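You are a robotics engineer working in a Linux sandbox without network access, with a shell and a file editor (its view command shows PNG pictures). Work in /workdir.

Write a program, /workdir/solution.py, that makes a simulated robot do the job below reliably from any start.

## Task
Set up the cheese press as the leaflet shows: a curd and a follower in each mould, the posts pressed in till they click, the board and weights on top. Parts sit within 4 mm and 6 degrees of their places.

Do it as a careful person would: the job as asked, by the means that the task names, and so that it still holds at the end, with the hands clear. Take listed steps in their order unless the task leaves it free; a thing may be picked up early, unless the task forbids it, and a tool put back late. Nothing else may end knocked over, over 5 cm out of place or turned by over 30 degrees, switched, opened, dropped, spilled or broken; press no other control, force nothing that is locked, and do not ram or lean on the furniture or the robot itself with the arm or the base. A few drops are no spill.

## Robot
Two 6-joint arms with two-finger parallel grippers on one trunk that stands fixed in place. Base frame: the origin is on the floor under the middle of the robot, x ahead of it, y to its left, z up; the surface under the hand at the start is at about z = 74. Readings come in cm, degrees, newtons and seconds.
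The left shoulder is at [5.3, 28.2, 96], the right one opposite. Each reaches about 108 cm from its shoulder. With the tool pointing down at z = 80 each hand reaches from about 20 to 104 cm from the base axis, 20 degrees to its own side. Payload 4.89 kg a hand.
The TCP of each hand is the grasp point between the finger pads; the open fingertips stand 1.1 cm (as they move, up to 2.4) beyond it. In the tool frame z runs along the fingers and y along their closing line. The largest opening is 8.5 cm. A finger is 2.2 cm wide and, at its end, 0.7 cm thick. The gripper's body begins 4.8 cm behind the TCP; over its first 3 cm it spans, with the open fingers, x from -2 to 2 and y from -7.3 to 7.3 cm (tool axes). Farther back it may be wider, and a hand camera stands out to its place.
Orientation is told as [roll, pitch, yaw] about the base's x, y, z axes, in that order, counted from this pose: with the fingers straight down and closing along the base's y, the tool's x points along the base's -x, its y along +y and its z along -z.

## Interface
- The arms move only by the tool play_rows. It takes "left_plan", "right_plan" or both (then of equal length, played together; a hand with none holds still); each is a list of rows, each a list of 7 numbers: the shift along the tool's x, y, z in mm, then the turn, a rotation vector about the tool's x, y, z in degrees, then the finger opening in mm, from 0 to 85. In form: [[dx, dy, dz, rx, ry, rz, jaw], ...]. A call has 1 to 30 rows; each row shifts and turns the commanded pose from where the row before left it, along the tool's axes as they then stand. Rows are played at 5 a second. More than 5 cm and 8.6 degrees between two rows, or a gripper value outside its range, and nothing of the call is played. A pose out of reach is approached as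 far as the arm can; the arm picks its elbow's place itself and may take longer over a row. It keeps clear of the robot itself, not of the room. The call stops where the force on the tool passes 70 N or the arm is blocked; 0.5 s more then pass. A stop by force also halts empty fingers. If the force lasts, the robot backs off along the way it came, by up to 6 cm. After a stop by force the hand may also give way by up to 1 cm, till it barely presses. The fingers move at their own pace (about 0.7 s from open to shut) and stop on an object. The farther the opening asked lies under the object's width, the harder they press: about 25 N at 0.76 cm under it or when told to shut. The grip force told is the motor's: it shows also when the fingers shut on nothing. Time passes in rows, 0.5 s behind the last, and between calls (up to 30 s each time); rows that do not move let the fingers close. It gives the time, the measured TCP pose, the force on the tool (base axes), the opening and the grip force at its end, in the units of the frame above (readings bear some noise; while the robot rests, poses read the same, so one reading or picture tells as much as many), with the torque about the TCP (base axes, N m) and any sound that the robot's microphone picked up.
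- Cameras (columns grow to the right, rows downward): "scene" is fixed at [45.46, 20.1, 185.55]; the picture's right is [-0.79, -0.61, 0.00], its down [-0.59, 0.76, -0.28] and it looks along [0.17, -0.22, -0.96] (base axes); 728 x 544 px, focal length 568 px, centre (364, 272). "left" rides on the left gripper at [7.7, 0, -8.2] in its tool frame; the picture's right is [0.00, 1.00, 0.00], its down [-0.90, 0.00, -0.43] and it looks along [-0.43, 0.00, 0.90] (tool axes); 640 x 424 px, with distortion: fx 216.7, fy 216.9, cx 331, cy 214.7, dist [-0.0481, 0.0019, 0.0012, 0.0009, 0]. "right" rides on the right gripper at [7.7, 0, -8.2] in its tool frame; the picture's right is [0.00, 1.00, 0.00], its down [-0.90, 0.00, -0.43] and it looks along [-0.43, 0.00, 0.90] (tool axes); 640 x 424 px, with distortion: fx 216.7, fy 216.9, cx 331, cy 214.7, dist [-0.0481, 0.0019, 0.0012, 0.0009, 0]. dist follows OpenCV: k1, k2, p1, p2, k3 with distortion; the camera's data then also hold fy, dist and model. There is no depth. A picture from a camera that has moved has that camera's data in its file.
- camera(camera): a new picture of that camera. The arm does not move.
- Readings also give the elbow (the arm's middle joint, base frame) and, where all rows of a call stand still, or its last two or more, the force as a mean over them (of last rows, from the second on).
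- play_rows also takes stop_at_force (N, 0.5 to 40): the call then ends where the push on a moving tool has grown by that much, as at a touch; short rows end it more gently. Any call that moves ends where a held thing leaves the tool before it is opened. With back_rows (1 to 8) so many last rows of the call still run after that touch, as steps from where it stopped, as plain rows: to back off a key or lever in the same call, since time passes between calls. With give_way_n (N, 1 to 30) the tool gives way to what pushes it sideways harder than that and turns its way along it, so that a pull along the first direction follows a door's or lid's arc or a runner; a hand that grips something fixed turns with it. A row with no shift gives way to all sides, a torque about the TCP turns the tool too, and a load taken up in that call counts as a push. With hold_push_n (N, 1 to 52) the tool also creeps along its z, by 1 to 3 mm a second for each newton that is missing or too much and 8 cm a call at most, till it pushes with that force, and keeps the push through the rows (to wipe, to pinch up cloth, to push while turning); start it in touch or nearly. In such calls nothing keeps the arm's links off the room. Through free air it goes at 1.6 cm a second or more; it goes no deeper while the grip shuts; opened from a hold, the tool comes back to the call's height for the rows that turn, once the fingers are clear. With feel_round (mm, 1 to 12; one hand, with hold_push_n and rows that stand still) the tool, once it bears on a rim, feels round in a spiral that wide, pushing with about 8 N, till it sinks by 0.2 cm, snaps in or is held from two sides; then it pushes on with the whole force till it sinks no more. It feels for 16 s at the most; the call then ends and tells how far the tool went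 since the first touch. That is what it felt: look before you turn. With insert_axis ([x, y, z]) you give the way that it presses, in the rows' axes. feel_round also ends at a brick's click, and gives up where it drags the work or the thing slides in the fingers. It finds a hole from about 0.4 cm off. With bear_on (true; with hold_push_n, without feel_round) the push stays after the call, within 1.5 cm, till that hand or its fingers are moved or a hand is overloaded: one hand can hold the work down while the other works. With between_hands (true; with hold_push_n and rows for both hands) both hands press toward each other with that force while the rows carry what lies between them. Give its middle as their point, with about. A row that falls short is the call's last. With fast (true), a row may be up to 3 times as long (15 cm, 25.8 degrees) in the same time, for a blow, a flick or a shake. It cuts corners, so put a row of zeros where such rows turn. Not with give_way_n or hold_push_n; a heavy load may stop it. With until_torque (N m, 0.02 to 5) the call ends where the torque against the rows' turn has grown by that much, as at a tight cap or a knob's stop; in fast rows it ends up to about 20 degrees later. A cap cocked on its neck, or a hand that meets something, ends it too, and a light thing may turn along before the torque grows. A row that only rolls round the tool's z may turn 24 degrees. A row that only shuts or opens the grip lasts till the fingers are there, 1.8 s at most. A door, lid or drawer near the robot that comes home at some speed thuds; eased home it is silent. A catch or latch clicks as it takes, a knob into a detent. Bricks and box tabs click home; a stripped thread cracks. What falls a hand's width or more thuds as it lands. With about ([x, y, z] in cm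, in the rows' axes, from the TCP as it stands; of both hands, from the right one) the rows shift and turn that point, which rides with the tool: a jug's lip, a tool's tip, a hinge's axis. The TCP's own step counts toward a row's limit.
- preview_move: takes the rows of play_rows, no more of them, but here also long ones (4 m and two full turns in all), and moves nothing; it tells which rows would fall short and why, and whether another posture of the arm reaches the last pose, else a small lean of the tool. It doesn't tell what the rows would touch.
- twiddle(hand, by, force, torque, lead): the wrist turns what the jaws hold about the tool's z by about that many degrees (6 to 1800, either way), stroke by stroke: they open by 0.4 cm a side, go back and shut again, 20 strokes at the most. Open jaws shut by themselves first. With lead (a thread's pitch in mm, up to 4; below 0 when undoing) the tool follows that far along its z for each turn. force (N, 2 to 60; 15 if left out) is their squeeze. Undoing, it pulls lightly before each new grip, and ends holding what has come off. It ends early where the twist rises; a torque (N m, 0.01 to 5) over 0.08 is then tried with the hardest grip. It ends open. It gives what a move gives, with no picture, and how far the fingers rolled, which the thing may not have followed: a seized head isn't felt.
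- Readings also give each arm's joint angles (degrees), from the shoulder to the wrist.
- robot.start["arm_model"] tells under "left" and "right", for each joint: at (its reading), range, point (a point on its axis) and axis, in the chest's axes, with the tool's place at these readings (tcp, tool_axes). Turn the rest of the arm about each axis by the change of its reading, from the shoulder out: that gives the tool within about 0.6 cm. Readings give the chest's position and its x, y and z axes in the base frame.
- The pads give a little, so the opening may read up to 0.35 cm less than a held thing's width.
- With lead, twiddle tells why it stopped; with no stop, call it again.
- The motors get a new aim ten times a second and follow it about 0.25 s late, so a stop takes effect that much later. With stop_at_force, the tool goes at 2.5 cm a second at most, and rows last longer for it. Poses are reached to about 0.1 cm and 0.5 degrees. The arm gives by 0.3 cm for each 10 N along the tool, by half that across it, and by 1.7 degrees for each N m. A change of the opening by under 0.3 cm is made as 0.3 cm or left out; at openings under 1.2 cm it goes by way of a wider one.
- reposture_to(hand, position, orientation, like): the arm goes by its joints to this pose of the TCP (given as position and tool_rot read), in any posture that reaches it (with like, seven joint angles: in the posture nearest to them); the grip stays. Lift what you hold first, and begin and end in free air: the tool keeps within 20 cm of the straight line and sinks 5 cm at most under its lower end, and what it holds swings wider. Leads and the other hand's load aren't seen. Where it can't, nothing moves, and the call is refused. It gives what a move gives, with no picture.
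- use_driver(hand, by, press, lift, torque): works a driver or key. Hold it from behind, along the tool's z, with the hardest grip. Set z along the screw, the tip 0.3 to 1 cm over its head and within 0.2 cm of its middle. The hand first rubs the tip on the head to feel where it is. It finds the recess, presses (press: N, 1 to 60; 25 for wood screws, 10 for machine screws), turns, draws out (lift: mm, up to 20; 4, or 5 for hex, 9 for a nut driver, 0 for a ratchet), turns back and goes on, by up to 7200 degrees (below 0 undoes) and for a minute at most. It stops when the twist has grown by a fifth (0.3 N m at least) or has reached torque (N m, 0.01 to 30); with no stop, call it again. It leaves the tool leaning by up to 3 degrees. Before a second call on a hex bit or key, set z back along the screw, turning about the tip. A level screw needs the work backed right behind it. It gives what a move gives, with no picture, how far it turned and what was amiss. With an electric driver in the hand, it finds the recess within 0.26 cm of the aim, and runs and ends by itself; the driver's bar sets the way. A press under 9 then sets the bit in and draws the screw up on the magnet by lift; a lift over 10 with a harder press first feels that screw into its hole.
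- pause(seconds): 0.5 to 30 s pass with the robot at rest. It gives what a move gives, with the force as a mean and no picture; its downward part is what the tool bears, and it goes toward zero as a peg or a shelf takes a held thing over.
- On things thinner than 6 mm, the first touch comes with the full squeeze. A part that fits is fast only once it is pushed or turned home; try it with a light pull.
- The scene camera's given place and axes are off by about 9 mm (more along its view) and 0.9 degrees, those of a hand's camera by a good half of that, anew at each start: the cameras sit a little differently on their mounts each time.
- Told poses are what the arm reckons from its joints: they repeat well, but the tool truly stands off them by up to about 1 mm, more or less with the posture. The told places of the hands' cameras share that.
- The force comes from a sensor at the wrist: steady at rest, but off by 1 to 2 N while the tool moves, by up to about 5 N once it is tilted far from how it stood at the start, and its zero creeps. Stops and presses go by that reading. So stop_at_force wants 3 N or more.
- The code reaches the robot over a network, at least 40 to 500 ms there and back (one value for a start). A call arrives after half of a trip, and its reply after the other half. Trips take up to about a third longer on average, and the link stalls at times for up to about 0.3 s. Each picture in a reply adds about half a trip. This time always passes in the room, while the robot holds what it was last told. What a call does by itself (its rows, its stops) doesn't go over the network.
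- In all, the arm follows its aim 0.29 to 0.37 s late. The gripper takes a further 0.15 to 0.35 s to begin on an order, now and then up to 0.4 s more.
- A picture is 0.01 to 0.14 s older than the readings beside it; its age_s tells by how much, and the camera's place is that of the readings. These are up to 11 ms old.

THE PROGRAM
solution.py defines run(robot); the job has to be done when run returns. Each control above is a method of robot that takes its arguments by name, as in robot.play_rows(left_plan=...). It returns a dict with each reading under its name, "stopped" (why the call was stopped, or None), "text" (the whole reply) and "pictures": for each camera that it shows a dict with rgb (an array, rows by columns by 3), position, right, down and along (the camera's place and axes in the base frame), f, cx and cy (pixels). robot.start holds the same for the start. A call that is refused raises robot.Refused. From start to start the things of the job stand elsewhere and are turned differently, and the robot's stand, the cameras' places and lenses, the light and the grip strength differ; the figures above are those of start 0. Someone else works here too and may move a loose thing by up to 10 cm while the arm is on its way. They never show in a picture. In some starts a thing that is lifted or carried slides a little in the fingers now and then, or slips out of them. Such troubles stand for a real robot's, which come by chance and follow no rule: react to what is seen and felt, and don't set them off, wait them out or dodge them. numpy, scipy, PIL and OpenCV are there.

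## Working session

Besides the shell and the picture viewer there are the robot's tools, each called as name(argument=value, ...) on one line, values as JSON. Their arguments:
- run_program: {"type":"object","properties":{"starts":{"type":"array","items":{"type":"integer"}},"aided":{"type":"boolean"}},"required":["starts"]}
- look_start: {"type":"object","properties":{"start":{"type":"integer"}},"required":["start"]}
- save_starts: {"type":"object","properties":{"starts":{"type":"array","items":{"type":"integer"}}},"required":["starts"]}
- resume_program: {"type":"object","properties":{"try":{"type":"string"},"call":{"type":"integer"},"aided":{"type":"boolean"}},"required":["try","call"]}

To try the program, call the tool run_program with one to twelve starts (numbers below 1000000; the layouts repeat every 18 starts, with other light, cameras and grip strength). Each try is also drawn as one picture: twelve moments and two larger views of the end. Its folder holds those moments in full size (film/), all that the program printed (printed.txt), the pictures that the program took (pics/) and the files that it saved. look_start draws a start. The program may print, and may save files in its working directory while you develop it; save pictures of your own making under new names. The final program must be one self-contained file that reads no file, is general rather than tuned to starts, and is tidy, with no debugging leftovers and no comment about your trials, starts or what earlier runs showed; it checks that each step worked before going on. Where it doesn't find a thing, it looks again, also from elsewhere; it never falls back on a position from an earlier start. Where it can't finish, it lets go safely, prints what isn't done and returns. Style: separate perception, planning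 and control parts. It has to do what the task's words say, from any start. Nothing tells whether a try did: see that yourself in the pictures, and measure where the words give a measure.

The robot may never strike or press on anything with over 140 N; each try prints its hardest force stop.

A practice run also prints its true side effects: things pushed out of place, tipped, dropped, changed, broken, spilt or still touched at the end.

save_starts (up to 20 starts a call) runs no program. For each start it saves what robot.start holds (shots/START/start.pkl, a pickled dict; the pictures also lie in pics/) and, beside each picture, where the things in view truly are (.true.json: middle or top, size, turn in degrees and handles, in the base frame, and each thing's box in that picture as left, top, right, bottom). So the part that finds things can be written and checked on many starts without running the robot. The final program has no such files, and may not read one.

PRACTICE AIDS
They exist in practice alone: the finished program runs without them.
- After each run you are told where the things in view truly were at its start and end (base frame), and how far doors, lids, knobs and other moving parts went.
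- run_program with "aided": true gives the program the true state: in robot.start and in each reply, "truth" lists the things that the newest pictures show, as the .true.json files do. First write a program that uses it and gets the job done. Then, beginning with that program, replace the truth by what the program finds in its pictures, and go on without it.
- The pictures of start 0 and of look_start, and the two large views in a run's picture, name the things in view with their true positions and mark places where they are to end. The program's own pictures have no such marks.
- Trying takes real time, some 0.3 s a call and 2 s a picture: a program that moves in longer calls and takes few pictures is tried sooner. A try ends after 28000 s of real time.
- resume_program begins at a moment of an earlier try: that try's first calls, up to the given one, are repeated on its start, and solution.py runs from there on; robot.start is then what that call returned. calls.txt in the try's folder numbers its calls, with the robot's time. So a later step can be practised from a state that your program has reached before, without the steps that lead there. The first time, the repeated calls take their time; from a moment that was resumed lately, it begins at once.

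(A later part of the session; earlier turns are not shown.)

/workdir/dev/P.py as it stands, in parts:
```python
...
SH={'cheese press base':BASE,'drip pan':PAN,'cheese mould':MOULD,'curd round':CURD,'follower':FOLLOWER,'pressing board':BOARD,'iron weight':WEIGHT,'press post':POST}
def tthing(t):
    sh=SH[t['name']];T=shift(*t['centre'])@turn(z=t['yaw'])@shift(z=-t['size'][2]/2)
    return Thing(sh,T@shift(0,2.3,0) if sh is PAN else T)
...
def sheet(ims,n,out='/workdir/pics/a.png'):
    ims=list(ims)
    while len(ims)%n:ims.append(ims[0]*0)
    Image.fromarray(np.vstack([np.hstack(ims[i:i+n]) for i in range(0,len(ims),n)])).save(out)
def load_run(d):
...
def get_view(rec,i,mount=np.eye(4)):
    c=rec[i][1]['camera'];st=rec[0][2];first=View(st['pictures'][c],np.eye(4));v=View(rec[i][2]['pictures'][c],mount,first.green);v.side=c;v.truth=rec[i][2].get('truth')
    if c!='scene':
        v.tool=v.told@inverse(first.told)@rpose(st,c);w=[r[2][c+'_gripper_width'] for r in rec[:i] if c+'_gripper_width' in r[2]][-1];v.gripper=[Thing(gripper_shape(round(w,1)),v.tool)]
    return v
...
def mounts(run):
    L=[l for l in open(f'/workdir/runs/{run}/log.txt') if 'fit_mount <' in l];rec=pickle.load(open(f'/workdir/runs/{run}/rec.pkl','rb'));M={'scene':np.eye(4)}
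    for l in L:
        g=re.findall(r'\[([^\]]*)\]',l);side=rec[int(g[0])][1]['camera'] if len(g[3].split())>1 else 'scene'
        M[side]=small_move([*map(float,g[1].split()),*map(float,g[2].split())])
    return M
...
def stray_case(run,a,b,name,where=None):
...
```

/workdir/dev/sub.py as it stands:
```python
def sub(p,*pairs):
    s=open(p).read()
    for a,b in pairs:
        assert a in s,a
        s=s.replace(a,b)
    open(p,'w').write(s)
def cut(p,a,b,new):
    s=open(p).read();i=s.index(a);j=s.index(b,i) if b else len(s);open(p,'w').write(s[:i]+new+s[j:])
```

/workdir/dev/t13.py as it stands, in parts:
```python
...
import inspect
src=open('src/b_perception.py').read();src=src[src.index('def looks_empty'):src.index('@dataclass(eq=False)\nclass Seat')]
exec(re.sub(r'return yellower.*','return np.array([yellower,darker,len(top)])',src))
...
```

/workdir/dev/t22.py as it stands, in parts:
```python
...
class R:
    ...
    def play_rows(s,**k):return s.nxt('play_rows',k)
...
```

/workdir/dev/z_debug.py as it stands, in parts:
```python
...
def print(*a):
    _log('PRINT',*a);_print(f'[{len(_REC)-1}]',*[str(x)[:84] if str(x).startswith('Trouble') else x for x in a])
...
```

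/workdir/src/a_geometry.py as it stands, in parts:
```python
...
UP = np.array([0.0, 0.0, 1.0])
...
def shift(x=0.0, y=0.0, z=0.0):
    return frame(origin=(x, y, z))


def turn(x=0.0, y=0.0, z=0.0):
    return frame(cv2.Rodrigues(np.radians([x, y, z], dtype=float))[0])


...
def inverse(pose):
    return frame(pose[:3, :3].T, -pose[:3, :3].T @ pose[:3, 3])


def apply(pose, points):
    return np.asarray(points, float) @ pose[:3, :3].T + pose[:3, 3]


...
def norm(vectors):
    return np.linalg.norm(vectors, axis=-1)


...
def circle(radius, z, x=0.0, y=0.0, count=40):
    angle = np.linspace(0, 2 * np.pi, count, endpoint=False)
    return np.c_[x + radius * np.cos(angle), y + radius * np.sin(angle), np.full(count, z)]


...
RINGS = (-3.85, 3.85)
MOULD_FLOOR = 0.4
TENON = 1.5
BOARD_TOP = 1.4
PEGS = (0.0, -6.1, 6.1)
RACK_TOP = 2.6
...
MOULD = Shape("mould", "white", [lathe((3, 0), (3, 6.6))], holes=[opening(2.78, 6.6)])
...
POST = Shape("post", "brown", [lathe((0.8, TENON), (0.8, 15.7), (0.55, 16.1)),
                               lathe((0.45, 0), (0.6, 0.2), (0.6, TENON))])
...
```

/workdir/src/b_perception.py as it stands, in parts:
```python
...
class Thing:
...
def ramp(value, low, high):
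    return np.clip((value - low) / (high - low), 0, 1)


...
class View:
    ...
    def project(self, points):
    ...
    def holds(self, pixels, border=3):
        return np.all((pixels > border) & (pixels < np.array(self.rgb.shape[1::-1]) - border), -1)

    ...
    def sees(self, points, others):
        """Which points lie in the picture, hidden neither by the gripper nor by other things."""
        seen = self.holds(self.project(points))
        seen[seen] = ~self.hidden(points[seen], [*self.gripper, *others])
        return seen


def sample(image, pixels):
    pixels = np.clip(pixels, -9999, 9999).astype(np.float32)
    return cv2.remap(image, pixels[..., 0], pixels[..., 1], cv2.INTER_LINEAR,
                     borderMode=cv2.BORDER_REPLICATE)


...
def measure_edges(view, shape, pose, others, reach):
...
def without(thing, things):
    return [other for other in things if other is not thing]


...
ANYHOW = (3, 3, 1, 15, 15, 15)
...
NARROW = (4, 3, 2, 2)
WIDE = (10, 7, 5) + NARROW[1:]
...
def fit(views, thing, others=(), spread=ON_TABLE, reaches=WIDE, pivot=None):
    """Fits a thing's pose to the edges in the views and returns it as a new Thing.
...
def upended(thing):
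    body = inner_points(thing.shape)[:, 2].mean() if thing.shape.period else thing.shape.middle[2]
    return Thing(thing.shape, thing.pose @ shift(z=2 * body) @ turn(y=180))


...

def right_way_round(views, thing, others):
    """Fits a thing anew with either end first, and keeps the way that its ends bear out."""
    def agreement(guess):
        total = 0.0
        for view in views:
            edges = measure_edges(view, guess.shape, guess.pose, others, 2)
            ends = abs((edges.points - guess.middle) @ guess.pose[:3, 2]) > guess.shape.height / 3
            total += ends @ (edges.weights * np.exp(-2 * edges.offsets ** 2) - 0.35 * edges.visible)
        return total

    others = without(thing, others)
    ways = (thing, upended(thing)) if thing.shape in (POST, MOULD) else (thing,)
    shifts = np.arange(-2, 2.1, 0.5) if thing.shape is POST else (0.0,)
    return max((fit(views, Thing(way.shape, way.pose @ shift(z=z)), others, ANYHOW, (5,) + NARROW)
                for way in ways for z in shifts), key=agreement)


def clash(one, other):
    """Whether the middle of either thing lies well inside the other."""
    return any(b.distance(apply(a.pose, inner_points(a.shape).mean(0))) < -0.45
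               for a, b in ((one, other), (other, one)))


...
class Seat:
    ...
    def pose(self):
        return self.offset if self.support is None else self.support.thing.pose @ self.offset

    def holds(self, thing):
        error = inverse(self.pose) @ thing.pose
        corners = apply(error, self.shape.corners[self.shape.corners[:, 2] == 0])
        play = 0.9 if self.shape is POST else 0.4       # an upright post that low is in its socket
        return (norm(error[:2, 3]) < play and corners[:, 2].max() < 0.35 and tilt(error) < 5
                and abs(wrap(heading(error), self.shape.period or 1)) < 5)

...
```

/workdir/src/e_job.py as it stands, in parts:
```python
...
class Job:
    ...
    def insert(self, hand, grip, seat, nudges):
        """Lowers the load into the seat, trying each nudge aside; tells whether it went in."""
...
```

```bash
cd /workdir; cat dev/t17.py; python dev/t17.py 017_start16 82 109 mould; ./lg 017_start16 102 109 "best_of" | grep -i "study" | cut -c1-160; grep -h "right_way_round < .* mould" runs/*/log.txt | cut -c1-140 | sed 's/  */ /g'; grep -l "right_way_round < .* mould" runs/*/log.txt
```

```text
exec(open('dev/P.py').read())
run,a,b,name=sys.argv[1],int(sys.argv[2]),int(sys.argv[3]),sys.argv[4]
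rec=load_run(run);M=mounts(run);cams=[i for i,r in enumerate(rec) if r[0]=='camera' and a<=i<=b];print(cams)
views=[get_view(rec,i,M[rec[i][1]['camera']]) for i in cams];v=views[0]
t=max([t for w in views for t in w.truth if name in t['name']],key=lambda t:t['tilt']);print(t)
sheet([overlay(w,[],scale=2.4,crop=[*w.project(np.array(t['centre'])),75],hull=False) for w in views][:10],5)
[84, 87, 89, 91, 93, 96, 98, 100, 102, 105, 107, 109]
{'name': 'cheese mould', 'centre': [67.3, -12.6, 78.0], 'size': [6.0, 6.0, 6.6], 'yaw': -94.0, 'tilt': 93, 'foot_top_z': [73.6, 82.3]}
[109] right_way_round < study mould m0.96 at [67.28 -12.66 77.99] h172.5 t86.5 ERR [-0.02 -0.06 -0.01] tilt 93
[152] right_way_round < find_stray mould m0.95 at [ 72.12 -30.93 77.01] h-82.2 t90.3 ERR [ 0.02 -0.03 0.01] tilt 90
[159] right_way_round < study mould m0.97 at [ 72.14 -30.94 77.05] h-82.4 t90.2 ERR [ 0.04 -0.04 0.05] tilt 90
[102] right_way_round < find_stray mould m0.94 at [ 67.26 -12.67 77.97] h174.0 t93.6 ERR [-0.04 -0.07 -0.03] tilt 93
[109] right_way_round < study mould m0.96 at [ 67.28 -12.66 77.99] h172.5 t86.5 ERR [-0.02 -0.06 -0.01] tilt 93
runs/013_start8/log.txt
runs/017_start16/log.txt
```

View /workdir/pics/a.png

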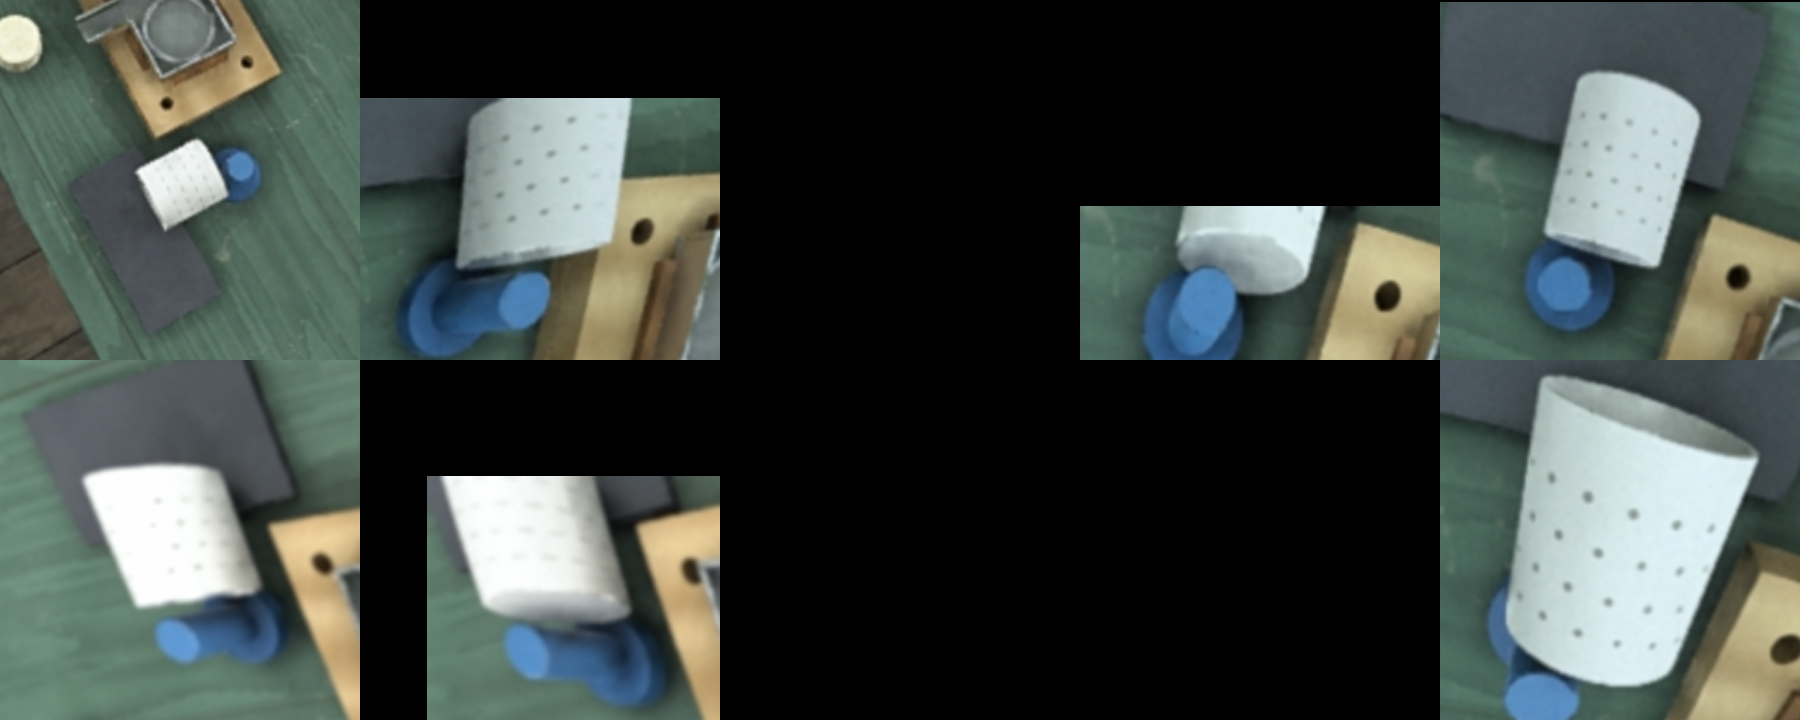

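```bash
cd /workdir; cat > dev/t25.py <<'E'
exec(open('dev/P.py').read())
ims=[]
for run in sys.argv[1:]:
    rec=load_run(run);M=mounts(run);n=0
    for i,r in enumerate(rec[:80]):
        if r[0]!='camera' or r[1]['camera']=='scene':continue
        v=get_view(rec,i,M[r[1]['camera']]);tt=[t for t in v.truth if t['name'] in SH];T=[tthing(t) for t in tt]
        for t,u in zip(T,tt):
            d=v.pose[:3,3]-t.middle
            if t.shape is MOULD and u['tilt']<2 and norm(d)<25 and norm(d[:2])>.6*norm(d) and v.holds(v.project(t.middle),40) and n<3:
                a=np.arctan2(d[1],d[0])+np.linspace(-1.2,1.2,150);z=np.linspace(7,-.4,149);n+=1
                P=np.stack(np.broadcast_arrays(3*np.cos(a),3*np.sin(a),z[:,None]),-1)+t.pose[:3,3]
                im=cv2.resize(sample(v.rgb,v.project(P)).astype('u1'),None,fx=2,fy=2)
                for h in range(7):cv2.line(im,(0,int((7-h)*40)),(12,int((7-h)*40)),(255,0,0))
                ims.append(im)
sheet(ims[:12],6)
E
python dev/t25.py 017_start16 017_start0 017_start11 017_start12 017_start13
```

```text
(no output)
```

View /workdir/pics/a.png

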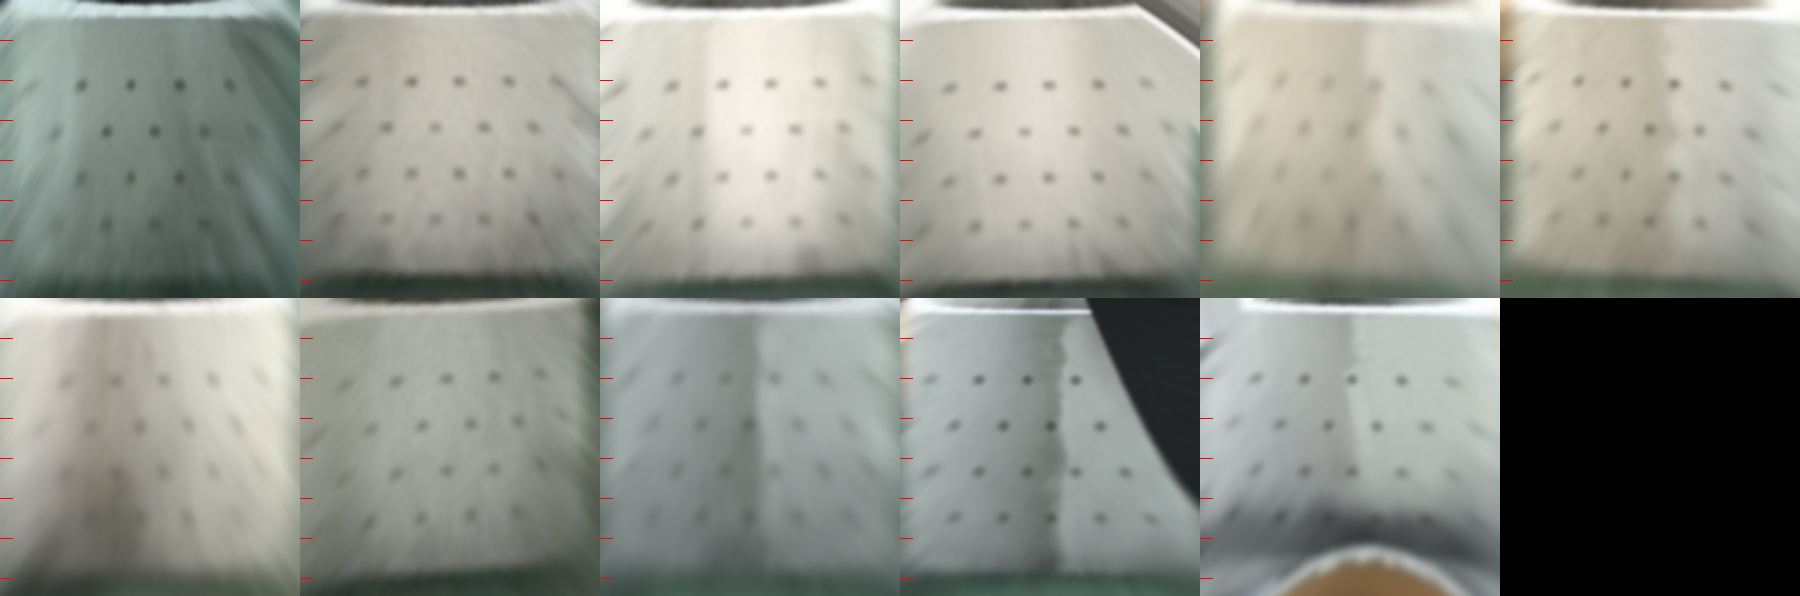

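```bash
cd /workdir; cat dev/t23.py; grep -H "find_stray < .* mould" runs/*/log.txt | sed 's/  */ /g; s/runs\///; s/\/log.txt//; s/find_stray < add_stray//' | cut -c1-140
```

```text
exec(open('dev/P.py').read())
# all stray cases: t23 part nparts [filter]
cases=[]
for f in sorted(glob.glob('runs/0*/log.txt')):
    run=f.split('/')[1]
    if run<'009':continue
    rec=pickle.load(open(f'runs/{run}/rec.pkl','rb'));seen=[]
    if not rec[0][2].get('truth'):continue
    for l in open(f):
        if 'find_stray < ' not in l or 'right_way' in l:continue
        b=int(l[1:l.index(']')]);a=max(i for i in range(b) if rec[i][1].get('camera')=='scene')
        m=re.search(r'add_stray (.*?) m\d.*? at \[([^\]]*)\]',l)
        if m:name,w=m[1],[float(x) for x in m[2].split()][:2]
        else:
            T=[t for i in range(a,b+1) for t in rec[i][2].get('truth') or [] if t['name'] in SH];t=max(T,key=lambda t:t['tilt']);name,w=SH[t['name']].name,t['centre'][:2]
        if not any(n==name and norm(np.subtract(w,x))<.5 for n,x in seen):cases.append((run,a,b,name,w))
        seen.append((name,w))
cases=[c for c in cases if len(sys.argv)<4 or re.search(sys.argv[3],'%s:%d:%d:%s'%c[:4])]
for c in cases[int(sys.argv[1])::int(sys.argv[2])]:
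    try:views,table,known,t=stray_case(*c);t0=time.time()
    except ValueError:continue
    f=find_stray(views,SH[t['name']],table,known)
    e=f and norm(apply(f.pose,f.shape.middle+([0,-2.3,0] if f.shape is PAN else 0))-t['centre'])
    print('%s:%d:%d:%s'%c[:4],t['centre'],t['tilt'],f and 'err %.1f t%.0f m%.2f'%(e,tilt(f.pose),f.match),'%.0fs'%(time.time()-t0),'' if f and e<.6 else 'BAD',flush=True)
011_start1:[95]  mould m0.95 at [ 77.29 -28.68 77.3 ] h2.3 t0.0 ERR [-0.01 0.02 0. ] tilt 0
012_start4:[84]  mould m0.89 at [ 75.2 -39.24 77.3 ] h-0.5 t0.0 ERR [ 0.1 -0.14 0. ] tilt 0
013_start8:[152]  mould m0.95 at [ 72.12 -30.93 77.01] h-82.2 t90.3 ERR [ 0.02 -0.03 0.01] tilt 90
017_start16:[102]  mould m0.94 at [ 67.26 -12.67 77.97] h174.0 t93.6 ERR [-0.04 -0.07 -0.03] tilt 93
```

```bash
cd /workdir; cat > dev/t26.py <<'E'
exec(open('dev/P.py').read())
DRAIN_ROWS=(1.45,2.6,3.75,4.9)
def holes(view,mould,others,dz=0):
    rings=apply(mould.pose,[circle(3,z+dz,count=128) for z in DRAIN_ROWS])
    sight=view.pose[:3,3]-mould.middle
    facing=ramp(circle(1,0,count=128)@mould.pose[:3,:3].T@sight/norm(sight),0.3,0.6)
    level=sample(view.colour,view.project(rings))[...,2]
    dip=np.clip((np.roll(level,4,1)+np.roll(level,-4,1))/2-level,-.15,.15)
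    seen=view.sees(rings.reshape(-1,3),others).reshape(level.shape)
    beat=np.exp(1j*np.pi*(np.arange(128)/4+np.arange(4)[:,None]))
    return abs((dip*facing*seen*beat).sum())
def hollow(view,mould,others):
    eye=apply(inverse(mould.pose),view.pose[:3,3])-MOULD.height*UP
    rim,inside=(apply(mould.pose,circle(r,MOULD.height)) for r in(2.89,1.9))
    if eye[2]<.25*norm(eye) or view.sees(rim,others).mean()<.7:return np.nan
    a,b=(sample(view.colour,view.project(p)[None])[0,:,2] for p in(rim,inside))
    return np.median(a)-np.median(b)
for run,a,b in[('013_start8',130,165),('017_start16',82,116),('011_start1',70,100),('012_start4',60,90),('017_start16',183,204)]:
    views,table,known,t=stray_case(run,a,b,'mould')
    c=np.array(t['centre']);gs=[Thing(MOULD,shift(*c)@turn(z=h)@turn(y=t['tilt'])@shift(z=-3.3)) for h in (range(0,360,15) if 5<t['tilt']<170 else [0])]
    f=max((fit(views,g,known,ANYHOW,WIDE) for g in gs),key=lambda g:g.match)
    print(run,t['tilt'],f.pose[:3,2],f.match)
    for w in(f,fit(views,upended(f),known,ANYHOW,NARROW)):
        print('  holes',np.array([holes(v,w,known) for v in views]).round(1))
        print('  dz',np.array([sum(holes(v,w,known,d) for v in views) for d in np.arange(-.3,.31,.05)]).round(1))
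        print('  hollow',np.array([hollow(v,w,known) for v in views]))
E
python dev/t26.py
```

```text
013_start8 90 [ 0.13 -0.99 -0.  ] 0.9428665534742614
  holes [ 2.8  5.   7.9  0.   5.9  7.8  1.3  0.9  0.   0.  13.2 12.9 12.9 11.5 12.3]
  dz [ 6.4 10.4 21.1 42.6 69.5 89.  94.3 89.4 71.4 46.  22.6 10.8  6.1]
  hollow [ nan  nan 0.16  nan  nan  nan  nan  nan  nan  nan  nan  nan  nan  nan  nan]
  holes [0.7 2.1 2.2 0.  0.5 2.2 0.4 0.2 0.  0.  0.4 0.8 0.3 0.  0.1]
  dz [ 2.5  2.2  2.   2.5  3.5  5.7  9.9 20.7 42.6 69.  88.1 94.2 90.2]
  hollow [-0.08   nan   nan   nan   nan   nan -0.03  0.06   nan   nan   nan   nan   nan   nan   nan]
017_start16 93 [-1.    0.04 -0.06] 0.9578657690327617
  holes [ 2.3  8.9  0.   0.1  9.5  2.6  2.6  0.   0.  12.1 12.7 12.7 12.5 12.7]
  dz [ 3.3  5.9 15.4 37.1 68.2 85.2 88.7 84.3 65.1 33.9 13.9  6.9  4.6]
  hollow [nan nan nan nan nan nan nan nan nan nan nan nan nan nan]
  holes [1.1 0.8 0.  0.1 0.8 1.8 1.4 0.  0.  0.1 0.2 0.2 0.5 0.4]
  dz [ 1.8  1.7  2.   2.6  3.5  4.7  7.2 15.  37.  68.3 85.4 88.9 84.6]
  hollow [  nan   nan   nan -0.12   nan   nan -0.09   nan   nan   nan   nan   nan   nan   nan]
011_start1 0 [ 0. -0.  1.] 0.9506389248833568
  holes [0.  0.  0.  0.  3.4 1.9 2.4 3.8 0.  0.  2.7 0. ]
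  dz [ 4.1  5.8  7.9 10.4 13.4 14.3 14.2 14.8 12.9 10.1  7.8  5.9  4.5]
  hollow [ nan 0.56  nan  nan 0.4  0.45 0.35 0.38  nan  nan  nan  nan]
  holes [0.2 0.  0.  0.  1.4 1.3 1.5 0.7 0.  0.  0.4 0. ]
  dz [ 1.5  1.7  1.9  2.5  3.3  4.3  5.5  7.4  9.8 12.6 14.2 14.2 14.3]
  hollow [nan nan nan nan nan nan nan nan nan nan nan nan]
012_start4 0 [ 0.01 -0.    1.  ] 0.9296513118113806
  holes [0.5 2.6 2.5 1.2 1.7 1.9 1.7 5.3 4.7 2.5]
  dz [10.6 13.7 17.2 20.6 23.6 25.  24.6 22.6 19.3 15.1 11.1  7.9  5.6]
  hollow [0.49  nan  nan 0.23 0.25  nan 0.35  nan 0.2   nan]
  holes [0.3 0.  0.6 0.4 0.9 0.9 1.3 0.6 0.8 0.6]
  dz [ 2.9  3.   3.1  3.4  3.8  4.7  6.3  9.2 12.7 16.9 20.8 23.8 25.2]
  hollow [nan nan nan nan nan nan nan nan nan nan]
017_start16 180 [-0.01 -0.02 -1.  ] 0.978641695014245
  holes [0.  1.4 0.3 2.7 0.6 0.8 1.4 0.  0. ]
  dz [3.7 4.3 5.  5.9 6.6 6.9 7.3 7.2 6.5 5.4 3.9 2.3 2. ]
  hollow [nan nan nan nan nan nan nan nan nan]
  holes [0.  0.  0.  1.5 0.3 0.4 0.2 0.  0. ]
  dz [1.8 1.8 1.7 1.7 2.  2.1 2.4 4.1 5.5 6.4 7.2 7.3 6.9]
  hollow [-0.15   nan   nan -0.08 -0.11 -0.04 -0.08   nan   nan]
```

```bash
cd /workdir; python - <<'E'
import sys;sys.path.insert(0,'dev')
from sub import *
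cut('src/b_perception.py','def right_way_round(','def clash(','''def ends_borne_out(view, thing, others):
    """How well a view bears out the outline of a thing's two ends."""
    edges = measure_edges(view, thing.shape, thing.pose, others, 2)
    ends = abs((edges.points - thing.middle) @ thing.pose[:3, 2]) > thing.shape.height / 3
    return ends @ (edges.weights * np.exp(-2 * edges.offsets ** 2) - 0.35 * edges.visible)


def holes_borne_out(view, mould, others):
    """How plainly a view shows a mould's staggered rows of drain holes at their heights."""
    outward, sight = circle(1, 0, count=8 * DRAINS_IN_ROW), view.pose[:3, 3] - mould.middle
    facing = ramp(outward @ mould.pose[:3, :3].T @ sight / norm(sight), 0.3, 0.6)
    rows = apply(mould.pose, [MOULD.radius * outward + z * UP for z in DRAIN_ROWS])
    level = sample(view.colour, view.project(rows))[..., 2]
    dip = np.clip((np.roll(level, 4, 1) + np.roll(level, -4, 1)) / 2 - level, -0.15, 0.15)
    seen = view.sees(rows.reshape(-1, 3), others).reshape(dip.shape)
    row, column = np.indices(dip.shape)
    return abs((dip * facing * seen * np.exp(1j * np.pi * (row + column / 4))).sum())


def right_way_round(views, thing, others):
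    """Fits a thing anew with either end first, and keeps the way that the views bear out."""
    others = without(thing, others)
    ways = (thing, upended(thing)) if thing.shape in (POST, MOULD) else (thing,)
    shifts = np.arange(-2, 2.1, 0.5) if thing.shape is POST else (0.0,)
    agreement = holes_borne_out if thing.shape is MOULD else ends_borne_out
    return max((fit(views, Thing(way.shape, way.pose @ shift(z=z)), others, ANYHOW, (5,) + NARROW)
                for way in ways for z in shifts),
               key=lambda guess: sum(agreement(view, guess, others) for view in views))


''')
sub('src/a_geometry.py',('MOULD_FLOOR = 0.4\n','MOULD_FLOOR = 0.4\nDRAIN_ROWS = (1.45, 2.6, 3.75, 4.9)\nDRAINS_IN_ROW = 16\n'))
E
cat dev/sub.py; grep -n -A3 "^def clash" src/b_perception.py | head; for r in 017_start13 017_start17; do grep -n "Trouble\|DROP\|Stopped\|Not done" runs/$r/printed.txt | cut -c1-110; done; for r in runs/01[37]_*; do r=${r#runs/}; echo $r; ./lq $r 0 9999 | grep -A4 "observe curd" | grep "grasp/open_to\|rise/move" | sed 's/\[[-0-9.,]*\] \[[-0-9.,]*\] F//' | cut -c1-120; done | head -90
```

```text
def sub(p,*pairs):
    s=open(p).read()
    for a,b in pairs:
        assert a in s,a
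        s=s.replace(a,b)
    open(p,'w').write(s)
def cut(p,a,b,new):
    s=open(p).read();i=s.index(a);j=s.index(b,i) if b else len(s);open(p,'w').write(s[:i]+new+s[j:])
587:def clash(one, other):
588-    """Whether the middle of either thing lies well inside the other."""
589-    return any(b.distance(apply(a.pose, inner_points(a.shape).mean(0))) < -0.45
590-               for a, b in ((one, other), (other, one)))
2:[108] Trouble: a move was stopped in row 7 (right hand): the held thing left the tool; the
3:[148] Trouble: the curd has slipped out of the fingers.
4:[227] Trouble: a move was TEST DROP row 10/20.
5:[358] Trouble: a move was TEST DROP row 5/23.
6:[490] Trouble: a move was TEST DROP row 4/22.
7:[543] Trouble: a move was stopped in row 6 (left hand): the held thing left the tool; the 
8:[575] Trouble: a move was stopped in row 5 (left hand): the held thing left the tool; the 
2:[124] Trouble: a move was TEST DROP row 2/20.
3:[156] Trouble: a move was stopped in row 7 (right hand): the held thing left the tool; the
4:[217] Trouble: a move was TEST DROP row 7/20.
5:[373] Trouble: a move was TEST DROP row 7/16.
6:[403] Trouble: no post can be brought to its place.
7:[429] Trouble: no post can be brought to its place.
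8:[455] Trouble: no post can be brought to its place.
9:[481] Trouble: no post can be brought to its place.
10:[507] Trouble: no post can be brought to its place.
11:[533] Trouble: no post can be brought to its place.
12:[559] Trouble: no post can be brought to its place.
13:[585] Trouble: no post can be brought to its place.
14:[585] Stopped: a step failed too often.
15:[585] Not done: post, board, weight, weight, weight.
013_start10
[141] r pick/grasp/open_to 2  [0.1,-0.2,2.2] w 4.43 2.3 
[142] r rise/move_to 7  [-1.0,-0.3,0.5] w 4.43 1.9 
[161] l pick/grasp/open_to 2  [0.1,-0.1,1.2] w 4.43 1.8 
[162] l rise/move_to 7  [0.0,0.2,-0.7] w 4.43 1.9 
013_start11
[97] r pick/grasp/open_to 2  [-0.6,0.2,0.8] w 4.52 1.9 STOP stopped in row 2 (right hand): the held thing left the tool;
[98] r rise/move_to 7  [-0.1,0.5,-0.5] w 4.52 2.3 
[116] r pick/grasp/open_to 2  [-0.5,-0.2,2.4] w 4.49 2.7 
[117] r rise/move_to 7  [-0.4,-0.1,-1.0] w 4.49 2.5 
013_start12
[137] r pick/grasp/open_to 2  [-0.4,0.0,1.7] w 4.48 2.2 
[138] r rise/move_to 7  [-0.4,0.1,-1.3] w 4.48 2.1 
[157] r pick/grasp/open_to 2  [-0.1,-0.6,1.4] w 4.48 2.7 
[158] r rise/move_to 7  [-0.4,-0.5,-0.8] w 4.44 2.0 
013_start5
[97] r pick/grasp/open_to 2  [0.5,-0.7,1.7] w 4.44 2.8 
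[98] r rise/move_to 7  [-0.4,-0.1,-1.4] w 4.44 2.1 
[117] r pick/grasp/open_to 2  [-0.9,0.1,0.2] w 4.47 2.9 STOP stopped in row 2 (right hand): the held thing left the t
[118] r rise/move_to 7  [0.1,1.1,-0.6] w 4.47 2.4 
013_start7
[159] r pick/grasp/open_to 2  [-0.5,0.3,2.1] w 4.48 2.3 
[160] r rise/move_to 7  [-0.3,0.4,-0.3] w 4.48 1.8 
[179] r pick/grasp/open_to 2  [0.2,0.6,1.3] w 4.52 2.3 STOP stopped in row 2 (right hand): the held thing left the tool
[180] r rise/move_to 7  [0.1,0.8,-0.2] w 4.52 1.9 
[219] r pick/grasp/open_to 2  [0.9,-0.4,0.3] w 4.52 1.9 
[220] r rise/move_to 7  [0.5,-0.5,-1.7] w 4.48 1.9 
013_start8
[186] r pick/grasp/open_to 2  [-0.2,-0.6,1.4] w 4.48 2.8 
[187] r rise/move_to 7  [0.2,-0.1,-1.4] w 4.48 2.2 
[206] r pick/grasp/open_to 2  [-0.5,-0.2,1.2] w 4.32 3.8 
[207] r rise/move_to 7  [-0.7,0.2,-1.1] w 4.32 4.3 
[240] r pick/grasp/open_to 2  [0.0,-0.5,-0.4] w 4.48 0.4 STOP stopped in row 2 (right hand): the held thing left the too
[271] r pick/grasp/open_to 2  [0.2,0.5,0.0] w 4.32 0.6 
[302] r pick/grasp/open_to 2  [-0.2,-0.5,0.1] w 4.28 1.8 
[303] r rise/move_to 7  [-0.3,0.1,-2.1] w 4.28 0.9 
017_start0
[148] r pick/grasp/open_to 2  [0.0,0.0,0.9] w 4.55 1.6 
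[149] r rise/move_to 7  [0.3,-0.5,-0.8] w 4.55 1.4 
[167] r pick/grasp/open_to 2  [0.0,0.2,0.3] w 5.51 0.2 STOP stopped in row 2 (right hand): the held thing left the tool;
[168] r pick/grasp/open_to 3  [-0.1,0.4,0.8] w 4.55 1.5 
[169] r rise/move_to 7  [0.1,0.2,-1.1] w 4.55 1.8 
[208] r pick/grasp/open_to 2  [0.5,1.6,-0.3] w 4.6 2.3 
[209] r rise/move_to 7  [0.7,1.7,-2.1] w 4.55 1.4 
017_start11
[98] r pick/grasp/open_to 2  [-0.2,0.0,1.0] w 4.56 2.3 
[99] r rise/move_to 7  [-0.1,-0.1,-1.3] w 4.56 1.5 
[117] r pick/grasp/open_to 2  [-0.3,-0.4,1.0] w 4.56 1.9 
[118] r rise/move_to 7  [-0.1,0.0,-0.9] w 4.56 1.1 
017_start12
[141] r pick/grasp/open_to 2  [-0.2,0.1,1.4] w 4.56 1.5 
[142] r rise/move_to 7  [-0.3,0.0,-1.3] w 4.56 1.2 
[161] r pick/grasp/open_to 2  [-0.4,1.0,1.5] w 4.52 2.5 
[162] r rise/move_to 7  [0.1,-0.1,-1.2] w 4.48 2.0 
017_start13
[98] r pick/grasp/open_to 2  [-0.1,-0.9,-0.3] w 4.59 1.7 
[99] r rise/move_to 7  [-0.4,0.0,-2.3] w 4.56 1.4 STOP stopped in row 7 (right hand): the held thing left the tool; th
[100] r rise/move_to 7  [0.3,-0.5,-2.4] w 4.56 1.4 
[145] r pick/grasp/open_to 2  [-0.6,-0.7,-0.1] w 4.59 1.6 
[146] r rise/move_to 7  [0.5,-0.6,-1.4] w 5.4 0.4 STOP stopped in row 7 (right hand): the held thing left the tool; th
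[147] r rise/move_to 7  [0.3,-0.6,-1.2] w 4.48 0.0 
[184] r pick/grasp/open_to 2  [0.4,-0.4,0.1] w 4.56 1.1 
[185] r rise/move_to 7  [0.0,-0.1,-2.2] w 4.56 1.9 
[203] r pick/grasp/open_to 2  [0.1,0.1,1.0] w 3.97 12.7 STOP stopped in row 2 (right hand): the held thing left the tool
[204] r pick/grasp/open_to 3  [-0.3,0.1,-0.9] w 4.59 0.7 
[205] r rise/move_to 7  [-0.3,0.0,-1.7] w 4.59 1.4 
017_start16
[137] l pick/grasp/open_to 2  [-0.6,-0.1,2.2] w 3.99 13.5 STOP stopped in row 2 (left hand): the held thing left the to
[138] l pick/grasp/open_to 3  [-0.1,-0.2,-0.3] w 4.56 1.2 
[139] l rise/move_to 7  [-0.2,-0.1,-1.7] w 4.56 1.0 
[158] r pick/grasp/open_to 2  [0.2,0.8,1.7] w 4.59 1.4 
[159] r rise/move_to 7  [-0.2,0.5,-0.8] w 4.59 1.4 
[212] r pick/grasp/open_to 2  [0.2,0.4,0.3] w 4.89 0.0 STOP stopped in row 2 (right hand): the held thing left the too
[213] r pick/grasp/open_to 3  [0.0,0.6,1.9] w 4.59 1.9 
[214] r rise/move_to 7  [0.1,0.4,-1.0] w 4.56 2.0 
[262] r pick/grasp/open_to 2  [-0.2,0.6,0.6] w 4.56 2.1 STOP stopped in row 2 (right hand): the held thing left the too
[263] r pick/grasp/open_to 3  [-0.1,0.5,0.7] w 4.56 2.2 
[264] r rise/move_to 7  [-0.2,0.6,-0.6] w 4.56 1.7 
[312] r pick/grasp/open_to 2  [0.0,0.6,0.7] w 5.52 0.0 STOP stopped in row 2 (right hand): the held thing left the tool;
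[313] r pick/grasp/open_to 3  [0.2,0.5,1.0] w 4.53 1.7 
[314] r rise/move_to 7  [0.4,0.6,-0.9] w 4.53 1.4 
[364] r pick/grasp/open_to 2  [0.2,0.6,0.8] w 4.56 1.6 
[365] r rise/move_to 7  [0.1,0.3,-0.6] w 4.56 1.0 
017_start17
[99] l pick/grasp/open_to 2  [-0.2,-0.2,0.5] w 4.41 2.5 
[100] l rise/move_to 7  [-0.6,-0.2,-1.3] w 4.41 2.8 
[119] r pick/grasp/open_to 2  [-1.3,0.3,0.3] w 4.68 0.3 STOP stopped in row 2 (right hand): the held thing left the tool
[120] r pick/grasp/open_to 3  [-1.1,0.6,1.1] w 4.44 1.8 
[121] r rise/move_to 7  [-0.8,0.0,-1.2] w 4.44 2.2 
[155] r pick/grasp/open_to 2  [-0.5,0.6,1.7] w 4.47 2.6 
```

```bash
cd /workdir; sed -n 134,139p runs/017_start16/calls.txt | cut -c1-150; cat > solution.py <<'E'
def run(robot):
    def play(rows):
        r=robot.play_rows(left_plan=rows)
        return f"{r['left_gripper_width']}/{r['left_grasp_force']}"+('!' if r['stopped'] else '')
    z=[0]*6
    for k in range(14):
        out=[]
        play([z+[52]]*2)
        for w in (48.5,45,45,45): out.append(play([z+[w]]*2))
        print(*out)
        play([z+[75]]*2)
        play([[0,0,0,0,0,11,75]]*2 if k<7 else [[0,0,0,0,0,-13,75]]*2)
E
```

```text
134 285.1 s play_rows
135 285.4 s camera
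136 286.6 s play_rows
137 289.0 s play_rows
138 290.3 s play_rows
139 292.5 s play_rows
```

resume_program(try="017_start16", call=136, aided=true)

```text
start 16: the program ran to its end; ended at 423 s after 98 calls; force stops 0; side effects: none; picture: runs/018_start16/film.png
truly, at the start (base frame, cm): cheese press base middle [75.0, 4.4, 75.8], turned -92.0 degrees; drip pan middle [86.0, -19.7, 75.0], turned 0.0 degrees; cheese mould middle [63.6, -39.8, 77.3], turned 13.0 degrees; curd round middle [60.2, 7.3, 76.0], turned -169.0 degrees; follower middle [75.6, -46.3, 76.9], turned 83.0 degrees; cheese mould middle [62.2, -30.6, 77.3], turned -79.0 degrees; curd round middle [81.3, -32.1, 76.0], turned 69.0 degrees; follower middle [72.4, -14.2, 76.9], turned -30.0 degrees; pressing board middle [74.0, 31.9, 76.4], turned -92.0 degrees; iron weight middle [63.9, 50.8, 75.3], turned -83.0 degrees; iron weight middle [60.6, 39.2, 75.3], turned -27.0 degrees; iron weight middle [60.2, 18.4, 75.3], turned 58.0 degrees; press post middle [87.4, 35.8, 83.1], turned -91.0 degrees; press post middle [87.3, 30.8, 83.1], turned -91.0 degrees; press post middle [87.2, 25.8, 83.1], turned -91.0 degrees; press post middle [87.1, 20.8, 83.1], turned -91.0 degrees
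truly, at the end (base frame, cm): cheese press base middle [74.9, 4.4, 75.8], turned -92.0 degrees; drip pan middle [72.6, 4.5, 78.0], turned -92.0 degrees; cheese mould middle [75.1, 8.3, 80.7], turned 68.0 degrees; curd round middle [60.1, 7.3, 76.0], turned -168.0 degrees; follower middle [75.6, -46.3, 76.9], turned 83.0 degrees; cheese mould middle [74.8, 0.6, 80.7], turned -8.0 degrees; curd round middle [81.3, -32.1, 76.0], turned 69.0 degrees; follower middle [72.6, -14.1, 76.9], turned -31.0 degrees; pressing board middle [74.0, 31.9, 76.4], turned -92.0 degrees; iron weight middle [63.9, 50.8, 75.3], turned -83.0 degrees; iron weight middle [60.6, 39.2, 75.3], turned -27.0 degrees; iron weight middle [60.2, 18.4, 75.3], turned 58.0 degrees; press post middle [87.4, 35.8, 83.1], turned -91.0 degrees; press post middle [87.3, 30.8, 83.1], turned -91.0 degrees; press post middle [87.2, 25.8, 83.1], turned -91.0 degrees; press post middle [87.1, 20.8, 83.1], turned -91.0 degrees
4.83/0.8 4.53/1.7 4.53/2.1 4.53/2.2
4.92/0.1 4.59/1.7 4.59/1.7 4.59/1.7
4.89/0.3 4.56/2.0 4.56/2.1 4.56/1.8
4.89/0.3 4.56/1.5 4.56/2.3 4.56/1.7
4.83/0.9 4.53/2.9 4.53/2.0 4.53/2.3
4.92/0.0 4.59/1.5! 4.59/1.7 4.59/1.3
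4.89/0.0 4.56/1.5 4.56/2.1 4.56/2.3
4.83/0.3 4.53/2.0 4.53/2.0 4.53/2.2
4.92/0.0 4.56/1.3 4.56/0.6 4.56/1.6
4.89/0.1 4.53/2.0 4.53/1.9 4.53/1.9
4.83/0.1 4.56/1.3 4.56/1.0 4.56/0.8
4.89/0.0 4.53/2.4 4.53/2.0 4.53/1.5
4.92/0.1 4.56/0.6! 4.56/0.9 4.56/1.2
4.89/0.1 4.53/2.3 4.53/1.8 4.53/1.8
```

```bash
cd /workdir; cat > solution.py <<'E'
def run(robot):
    def play(rows):
        r=robot.play_rows(left_plan=rows)
        return f"{r['left_gripper_width']}/{r['left_grasp_force']}"+('!' if r['stopped'] else '')
    z=[0]*6
    for name,ws in(('fine',(54,51,48,45)),('two',(51,45)),('direct',(45,))):
        out=[]
        for k in range(20):
            s=[play([z+[w]]*2) for w in ws]
            out.append(s[-1]+('?' if '!' in ''.join(s[:-1]) else ''))
            play([z+[75]]*2)
            play([[0,0,0,0,0,8,75]]*2 if k<10 else [[0,0,0,0,0,-8.3,75]]*2)
        print(name,*out)
E
```

```text
(no output)
```

resume_program(try="017_start16", call=136, aided=true)

```text
start 16: the program ran to its end; ended at 683 s after 260 calls; force stops 0; side effects: none; picture: runs/019_start16/film.png
truly, at the start (base frame, cm): cheese press base middle [75.0, 4.4, 75.8], turned -92.0 degrees; drip pan middle [86.0, -19.7, 75.0], turned 0.0 degrees; cheese mould middle [63.6, -39.8, 77.3], turned 13.0 degrees; curd round middle [60.2, 7.3, 76.0], turned -169.0 degrees; follower middle [75.6, -46.3, 76.9], turned 83.0 degrees; cheese mould middle [62.2, -30.6, 77.3], turned -79.0 degrees; curd round middle [81.3, -32.1, 76.0], turned 69.0 degrees; follower middle [72.4, -14.2, 76.9], turned -30.0 degrees; pressing board middle [74.0, 31.9, 76.4], turned -92.0 degrees; iron weight middle [63.9, 50.8, 75.3], turned -83.0 degrees; iron weight middle [60.6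, 39.2, 75.3], turned -27.0 degrees; iron weight middle [60.2, 18.4, 75.3], turned 58.0 degrees; press post middle [87.4, 35.8, 83.1], turned -91.0 degrees; press post middle [87.3, 30.8, 83.1], turned -91.0 degrees; press post middle [87.2, 25.8, 83.1], turned -91.0 degrees; press post middle [87.1, 20.8, 83.1], turned -91.0 degrees
truly, at the end (base frame, cm): cheese press base middle [74.9, 4.4, 75.8], turned -92.0 degrees; drip pan middle [72.6, 4.5, 78.0], turned -92.0 degrees; cheese mould middle [75.1, 8.3, 80.7], turned 68.0 degrees; curd round middle [59.9, 7.3, 76.0], turned -169.0 degrees; follower middle [75.6, -46.3, 76.9], turned 83.0 degrees; cheese mould middle [74.8, 0.6, 80.7], turned -8.0 degrees; curd round middle [81.3, -32.1, 76.0], turned 69.0 degrees; follower middle [72.6, -14.1, 76.9], turned -31.0 degrees; pressing board middle [74.0, 31.9, 76.4], turned -92.0 degrees; iron weight middle [63.9, 50.8, 75.3], turned -83.0 degrees; iron weight middle [60.6, 39.2, 75.3], turned -27.0 degrees; iron weight middle [60.2, 18.4, 75.3], turned 58.0 degrees; press post middle [87.4, 35.8, 83.1], turned -91.0 degrees; press post middle [87.3, 30.8, 83.1], turned -91.0 degrees; press post middle [87.2, 25.8, 83.1], turned -91.0 degrees; press post middle [87.1, 20.8, 83.1], turned -91.0 degrees
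fine 4.53/2.5 4.53/2.2 4.47/1.9 4.56/1.5 4.56/1.5 4.53/2.2 4.53/2.2 4.53/2.3 4.56/2.3 4.53/1.6 4.53/1.8 4.56/1.3 4.56/1.8 4.53/1.9 4.53/2.6 4.47/1.9 4.56/1.6 4.56/2.2 4.53/2.2 4.53/2.3
two 4.56/2.0 4.53/0.9! 4.59/1.7 4.56/2.0 4.59/0.0! 4.92/2.1! 4.56/1.8 4.56/1.5! 4.65/0.0! 4.59/0.9! 4.56/1.4 3.93/12.0! 4.56/0.9! 4.53/0.9 4.56/2.0 4.59/1.4! 4.53/0.8 4.56/1.7 4.59/4.1! 4.59/0.7!
direct 4.53/1.3 4.53/2.2! 4.56/1.0 4.53/1.3 4.56/1.3 4.8/0.0! 4.56/1.0! 4.59/0.5! 4.53/1.2 4.56/1.3 4.53/1.6 4.56/1.7 4.53/0.9! 4.56/0.0 4.56/0.6! 4.53/1.7 4.56/1.5 4.44/2.7 4.56/1.4 4.53/1.9
```

```bash
cd /workdir; cat > solution.py <<'E'
def run(robot):
    def play(rows):
        r=robot.play_rows(left_plan=rows)
        return f"{r['left_gripper_width']}/{r['left_grasp_force']}"+('!' if r['stopped'] else '')
    z=[0]*6
    out=[]
    for k in range(30):
        s=play([z+[w] for w in (56,53,50,47,44) for _ in range(2)])
        t=play([[0,0,-4,0,0,0,44]]*5+[z+[44]]*10+[[0,0,4,0,0,0,44]]*5)
        out.append(s+('' if '!' not in t else '('+t+')'))
        play([z+[75]]*2)
        play([[0,0,0,0,0,6,75]]*2 if k<15 else [[0,0,0,0,0,-6.3,75]]*2)
    print(*out)
E
```

```text
(no output)
```

resume_program(try="017_start16", call=136, aided=true)

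```text
start 16: the program ran to its end; ended at 614 s after 120 calls; force stops 0; side effects: none; picture: runs/020_start16/film.png
truly, at the start (base frame, cm): cheese press base middle [75.0, 4.4, 75.8], turned -92.0 degrees; drip pan middle [86.0, -19.7, 75.0], turned 0.0 degrees; cheese mould middle [63.6, -39.8, 77.3], turned 13.0 degrees; curd round middle [60.2, 7.3, 76.0], turned -169.0 degrees; follower middle [75.6, -46.3, 76.9], turned 83.0 degrees; cheese mould middle [62.2, -30.6, 77.3], turned -79.0 degrees; curd round middle [81.3, -32.1, 76.0], turned 69.0 degrees; follower middle [72.4, -14.2, 76.9], turned -30.0 degrees; pressing board middle [74.0, 31.9, 76.4], turned -92.0 degrees; iron weight middle [63.9, 50.8, 75.3], turned -83.0 degrees; iron weight middle [60.6, 39.2, 75.3], turned -27.0 degrees; iron weight middle [60.2, 18.4, 75.3], turned 58.0 degrees; press post middle [87.4, 35.8, 83.1], turned -91.0 degrees; press post middle [87.3, 30.8, 83.1], turned -91.0 degrees; press post middle [87.2, 25.8, 83.1], turned -91.0 degrees; press post middle [87.1, 20.8, 83.1], turned -91.0 degrees
truly, at the end (base frame, cm): cheese press base middle [74.9, 4.4, 75.8], turned -92.0 degrees; drip pan middle [72.6, 4.5, 78.0], turned -92.0 degrees; cheese mould middle [75.1, 8.3, 80.7], turned 68.0 degrees; curd round middle [60.1, 7.3, 76.0], turned -170.0 degrees; follower middle [75.6, -46.3, 76.9], turned 83.0 degrees; cheese mould middle [74.8, 0.6, 80.7], turned -8.0 degrees; curd round middle [81.3, -32.1, 76.0], turned 69.0 degrees; follower middle [72.6, -14.1, 76.9], turned -31.0 degrees; pressing board middle [74.0, 31.9, 76.4], turned -92.0 degrees; iron weight middle [63.9, 50.8, 75.3], turned -83.0 degrees; iron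 weight middle [60.6, 39.2, 75.3], turned -27.0 degrees; iron weight middle [60.2, 18.4, 75.3], turned 58.0 degrees; press post middle [87.4, 35.8, 83.1], turned -91.0 degrees; press post middle [87.3, 30.8, 83.1], turned -91.0 degrees; press post middle [87.2, 25.8, 83.1], turned -91.0 degrees; press post middle [87.1, 20.8, 83.1], turned -91.0 degrees
4.47/2.5 4.44/2.1 4.47/2.3 4.47/2.2 4.44/2.3 4.47/2.3 4.47/2.2 4.41/2.8 4.44/2.7 4.47/2.5 4.44/1.9 4.44/3.2 4.44/1.7 4.44/3.0 4.44/2.3 4.47/2.6 4.53/3.4! 4.44/2.4 4.44/1.9 4.47/2.1 4.47/2.1 4.47/2.2 4.47/2.4 4.53/1.4! 4.44/2.4 4.47/1.3 4.47/1.8 4.41/2.3 4.44/2.3 4.44/2.1
```

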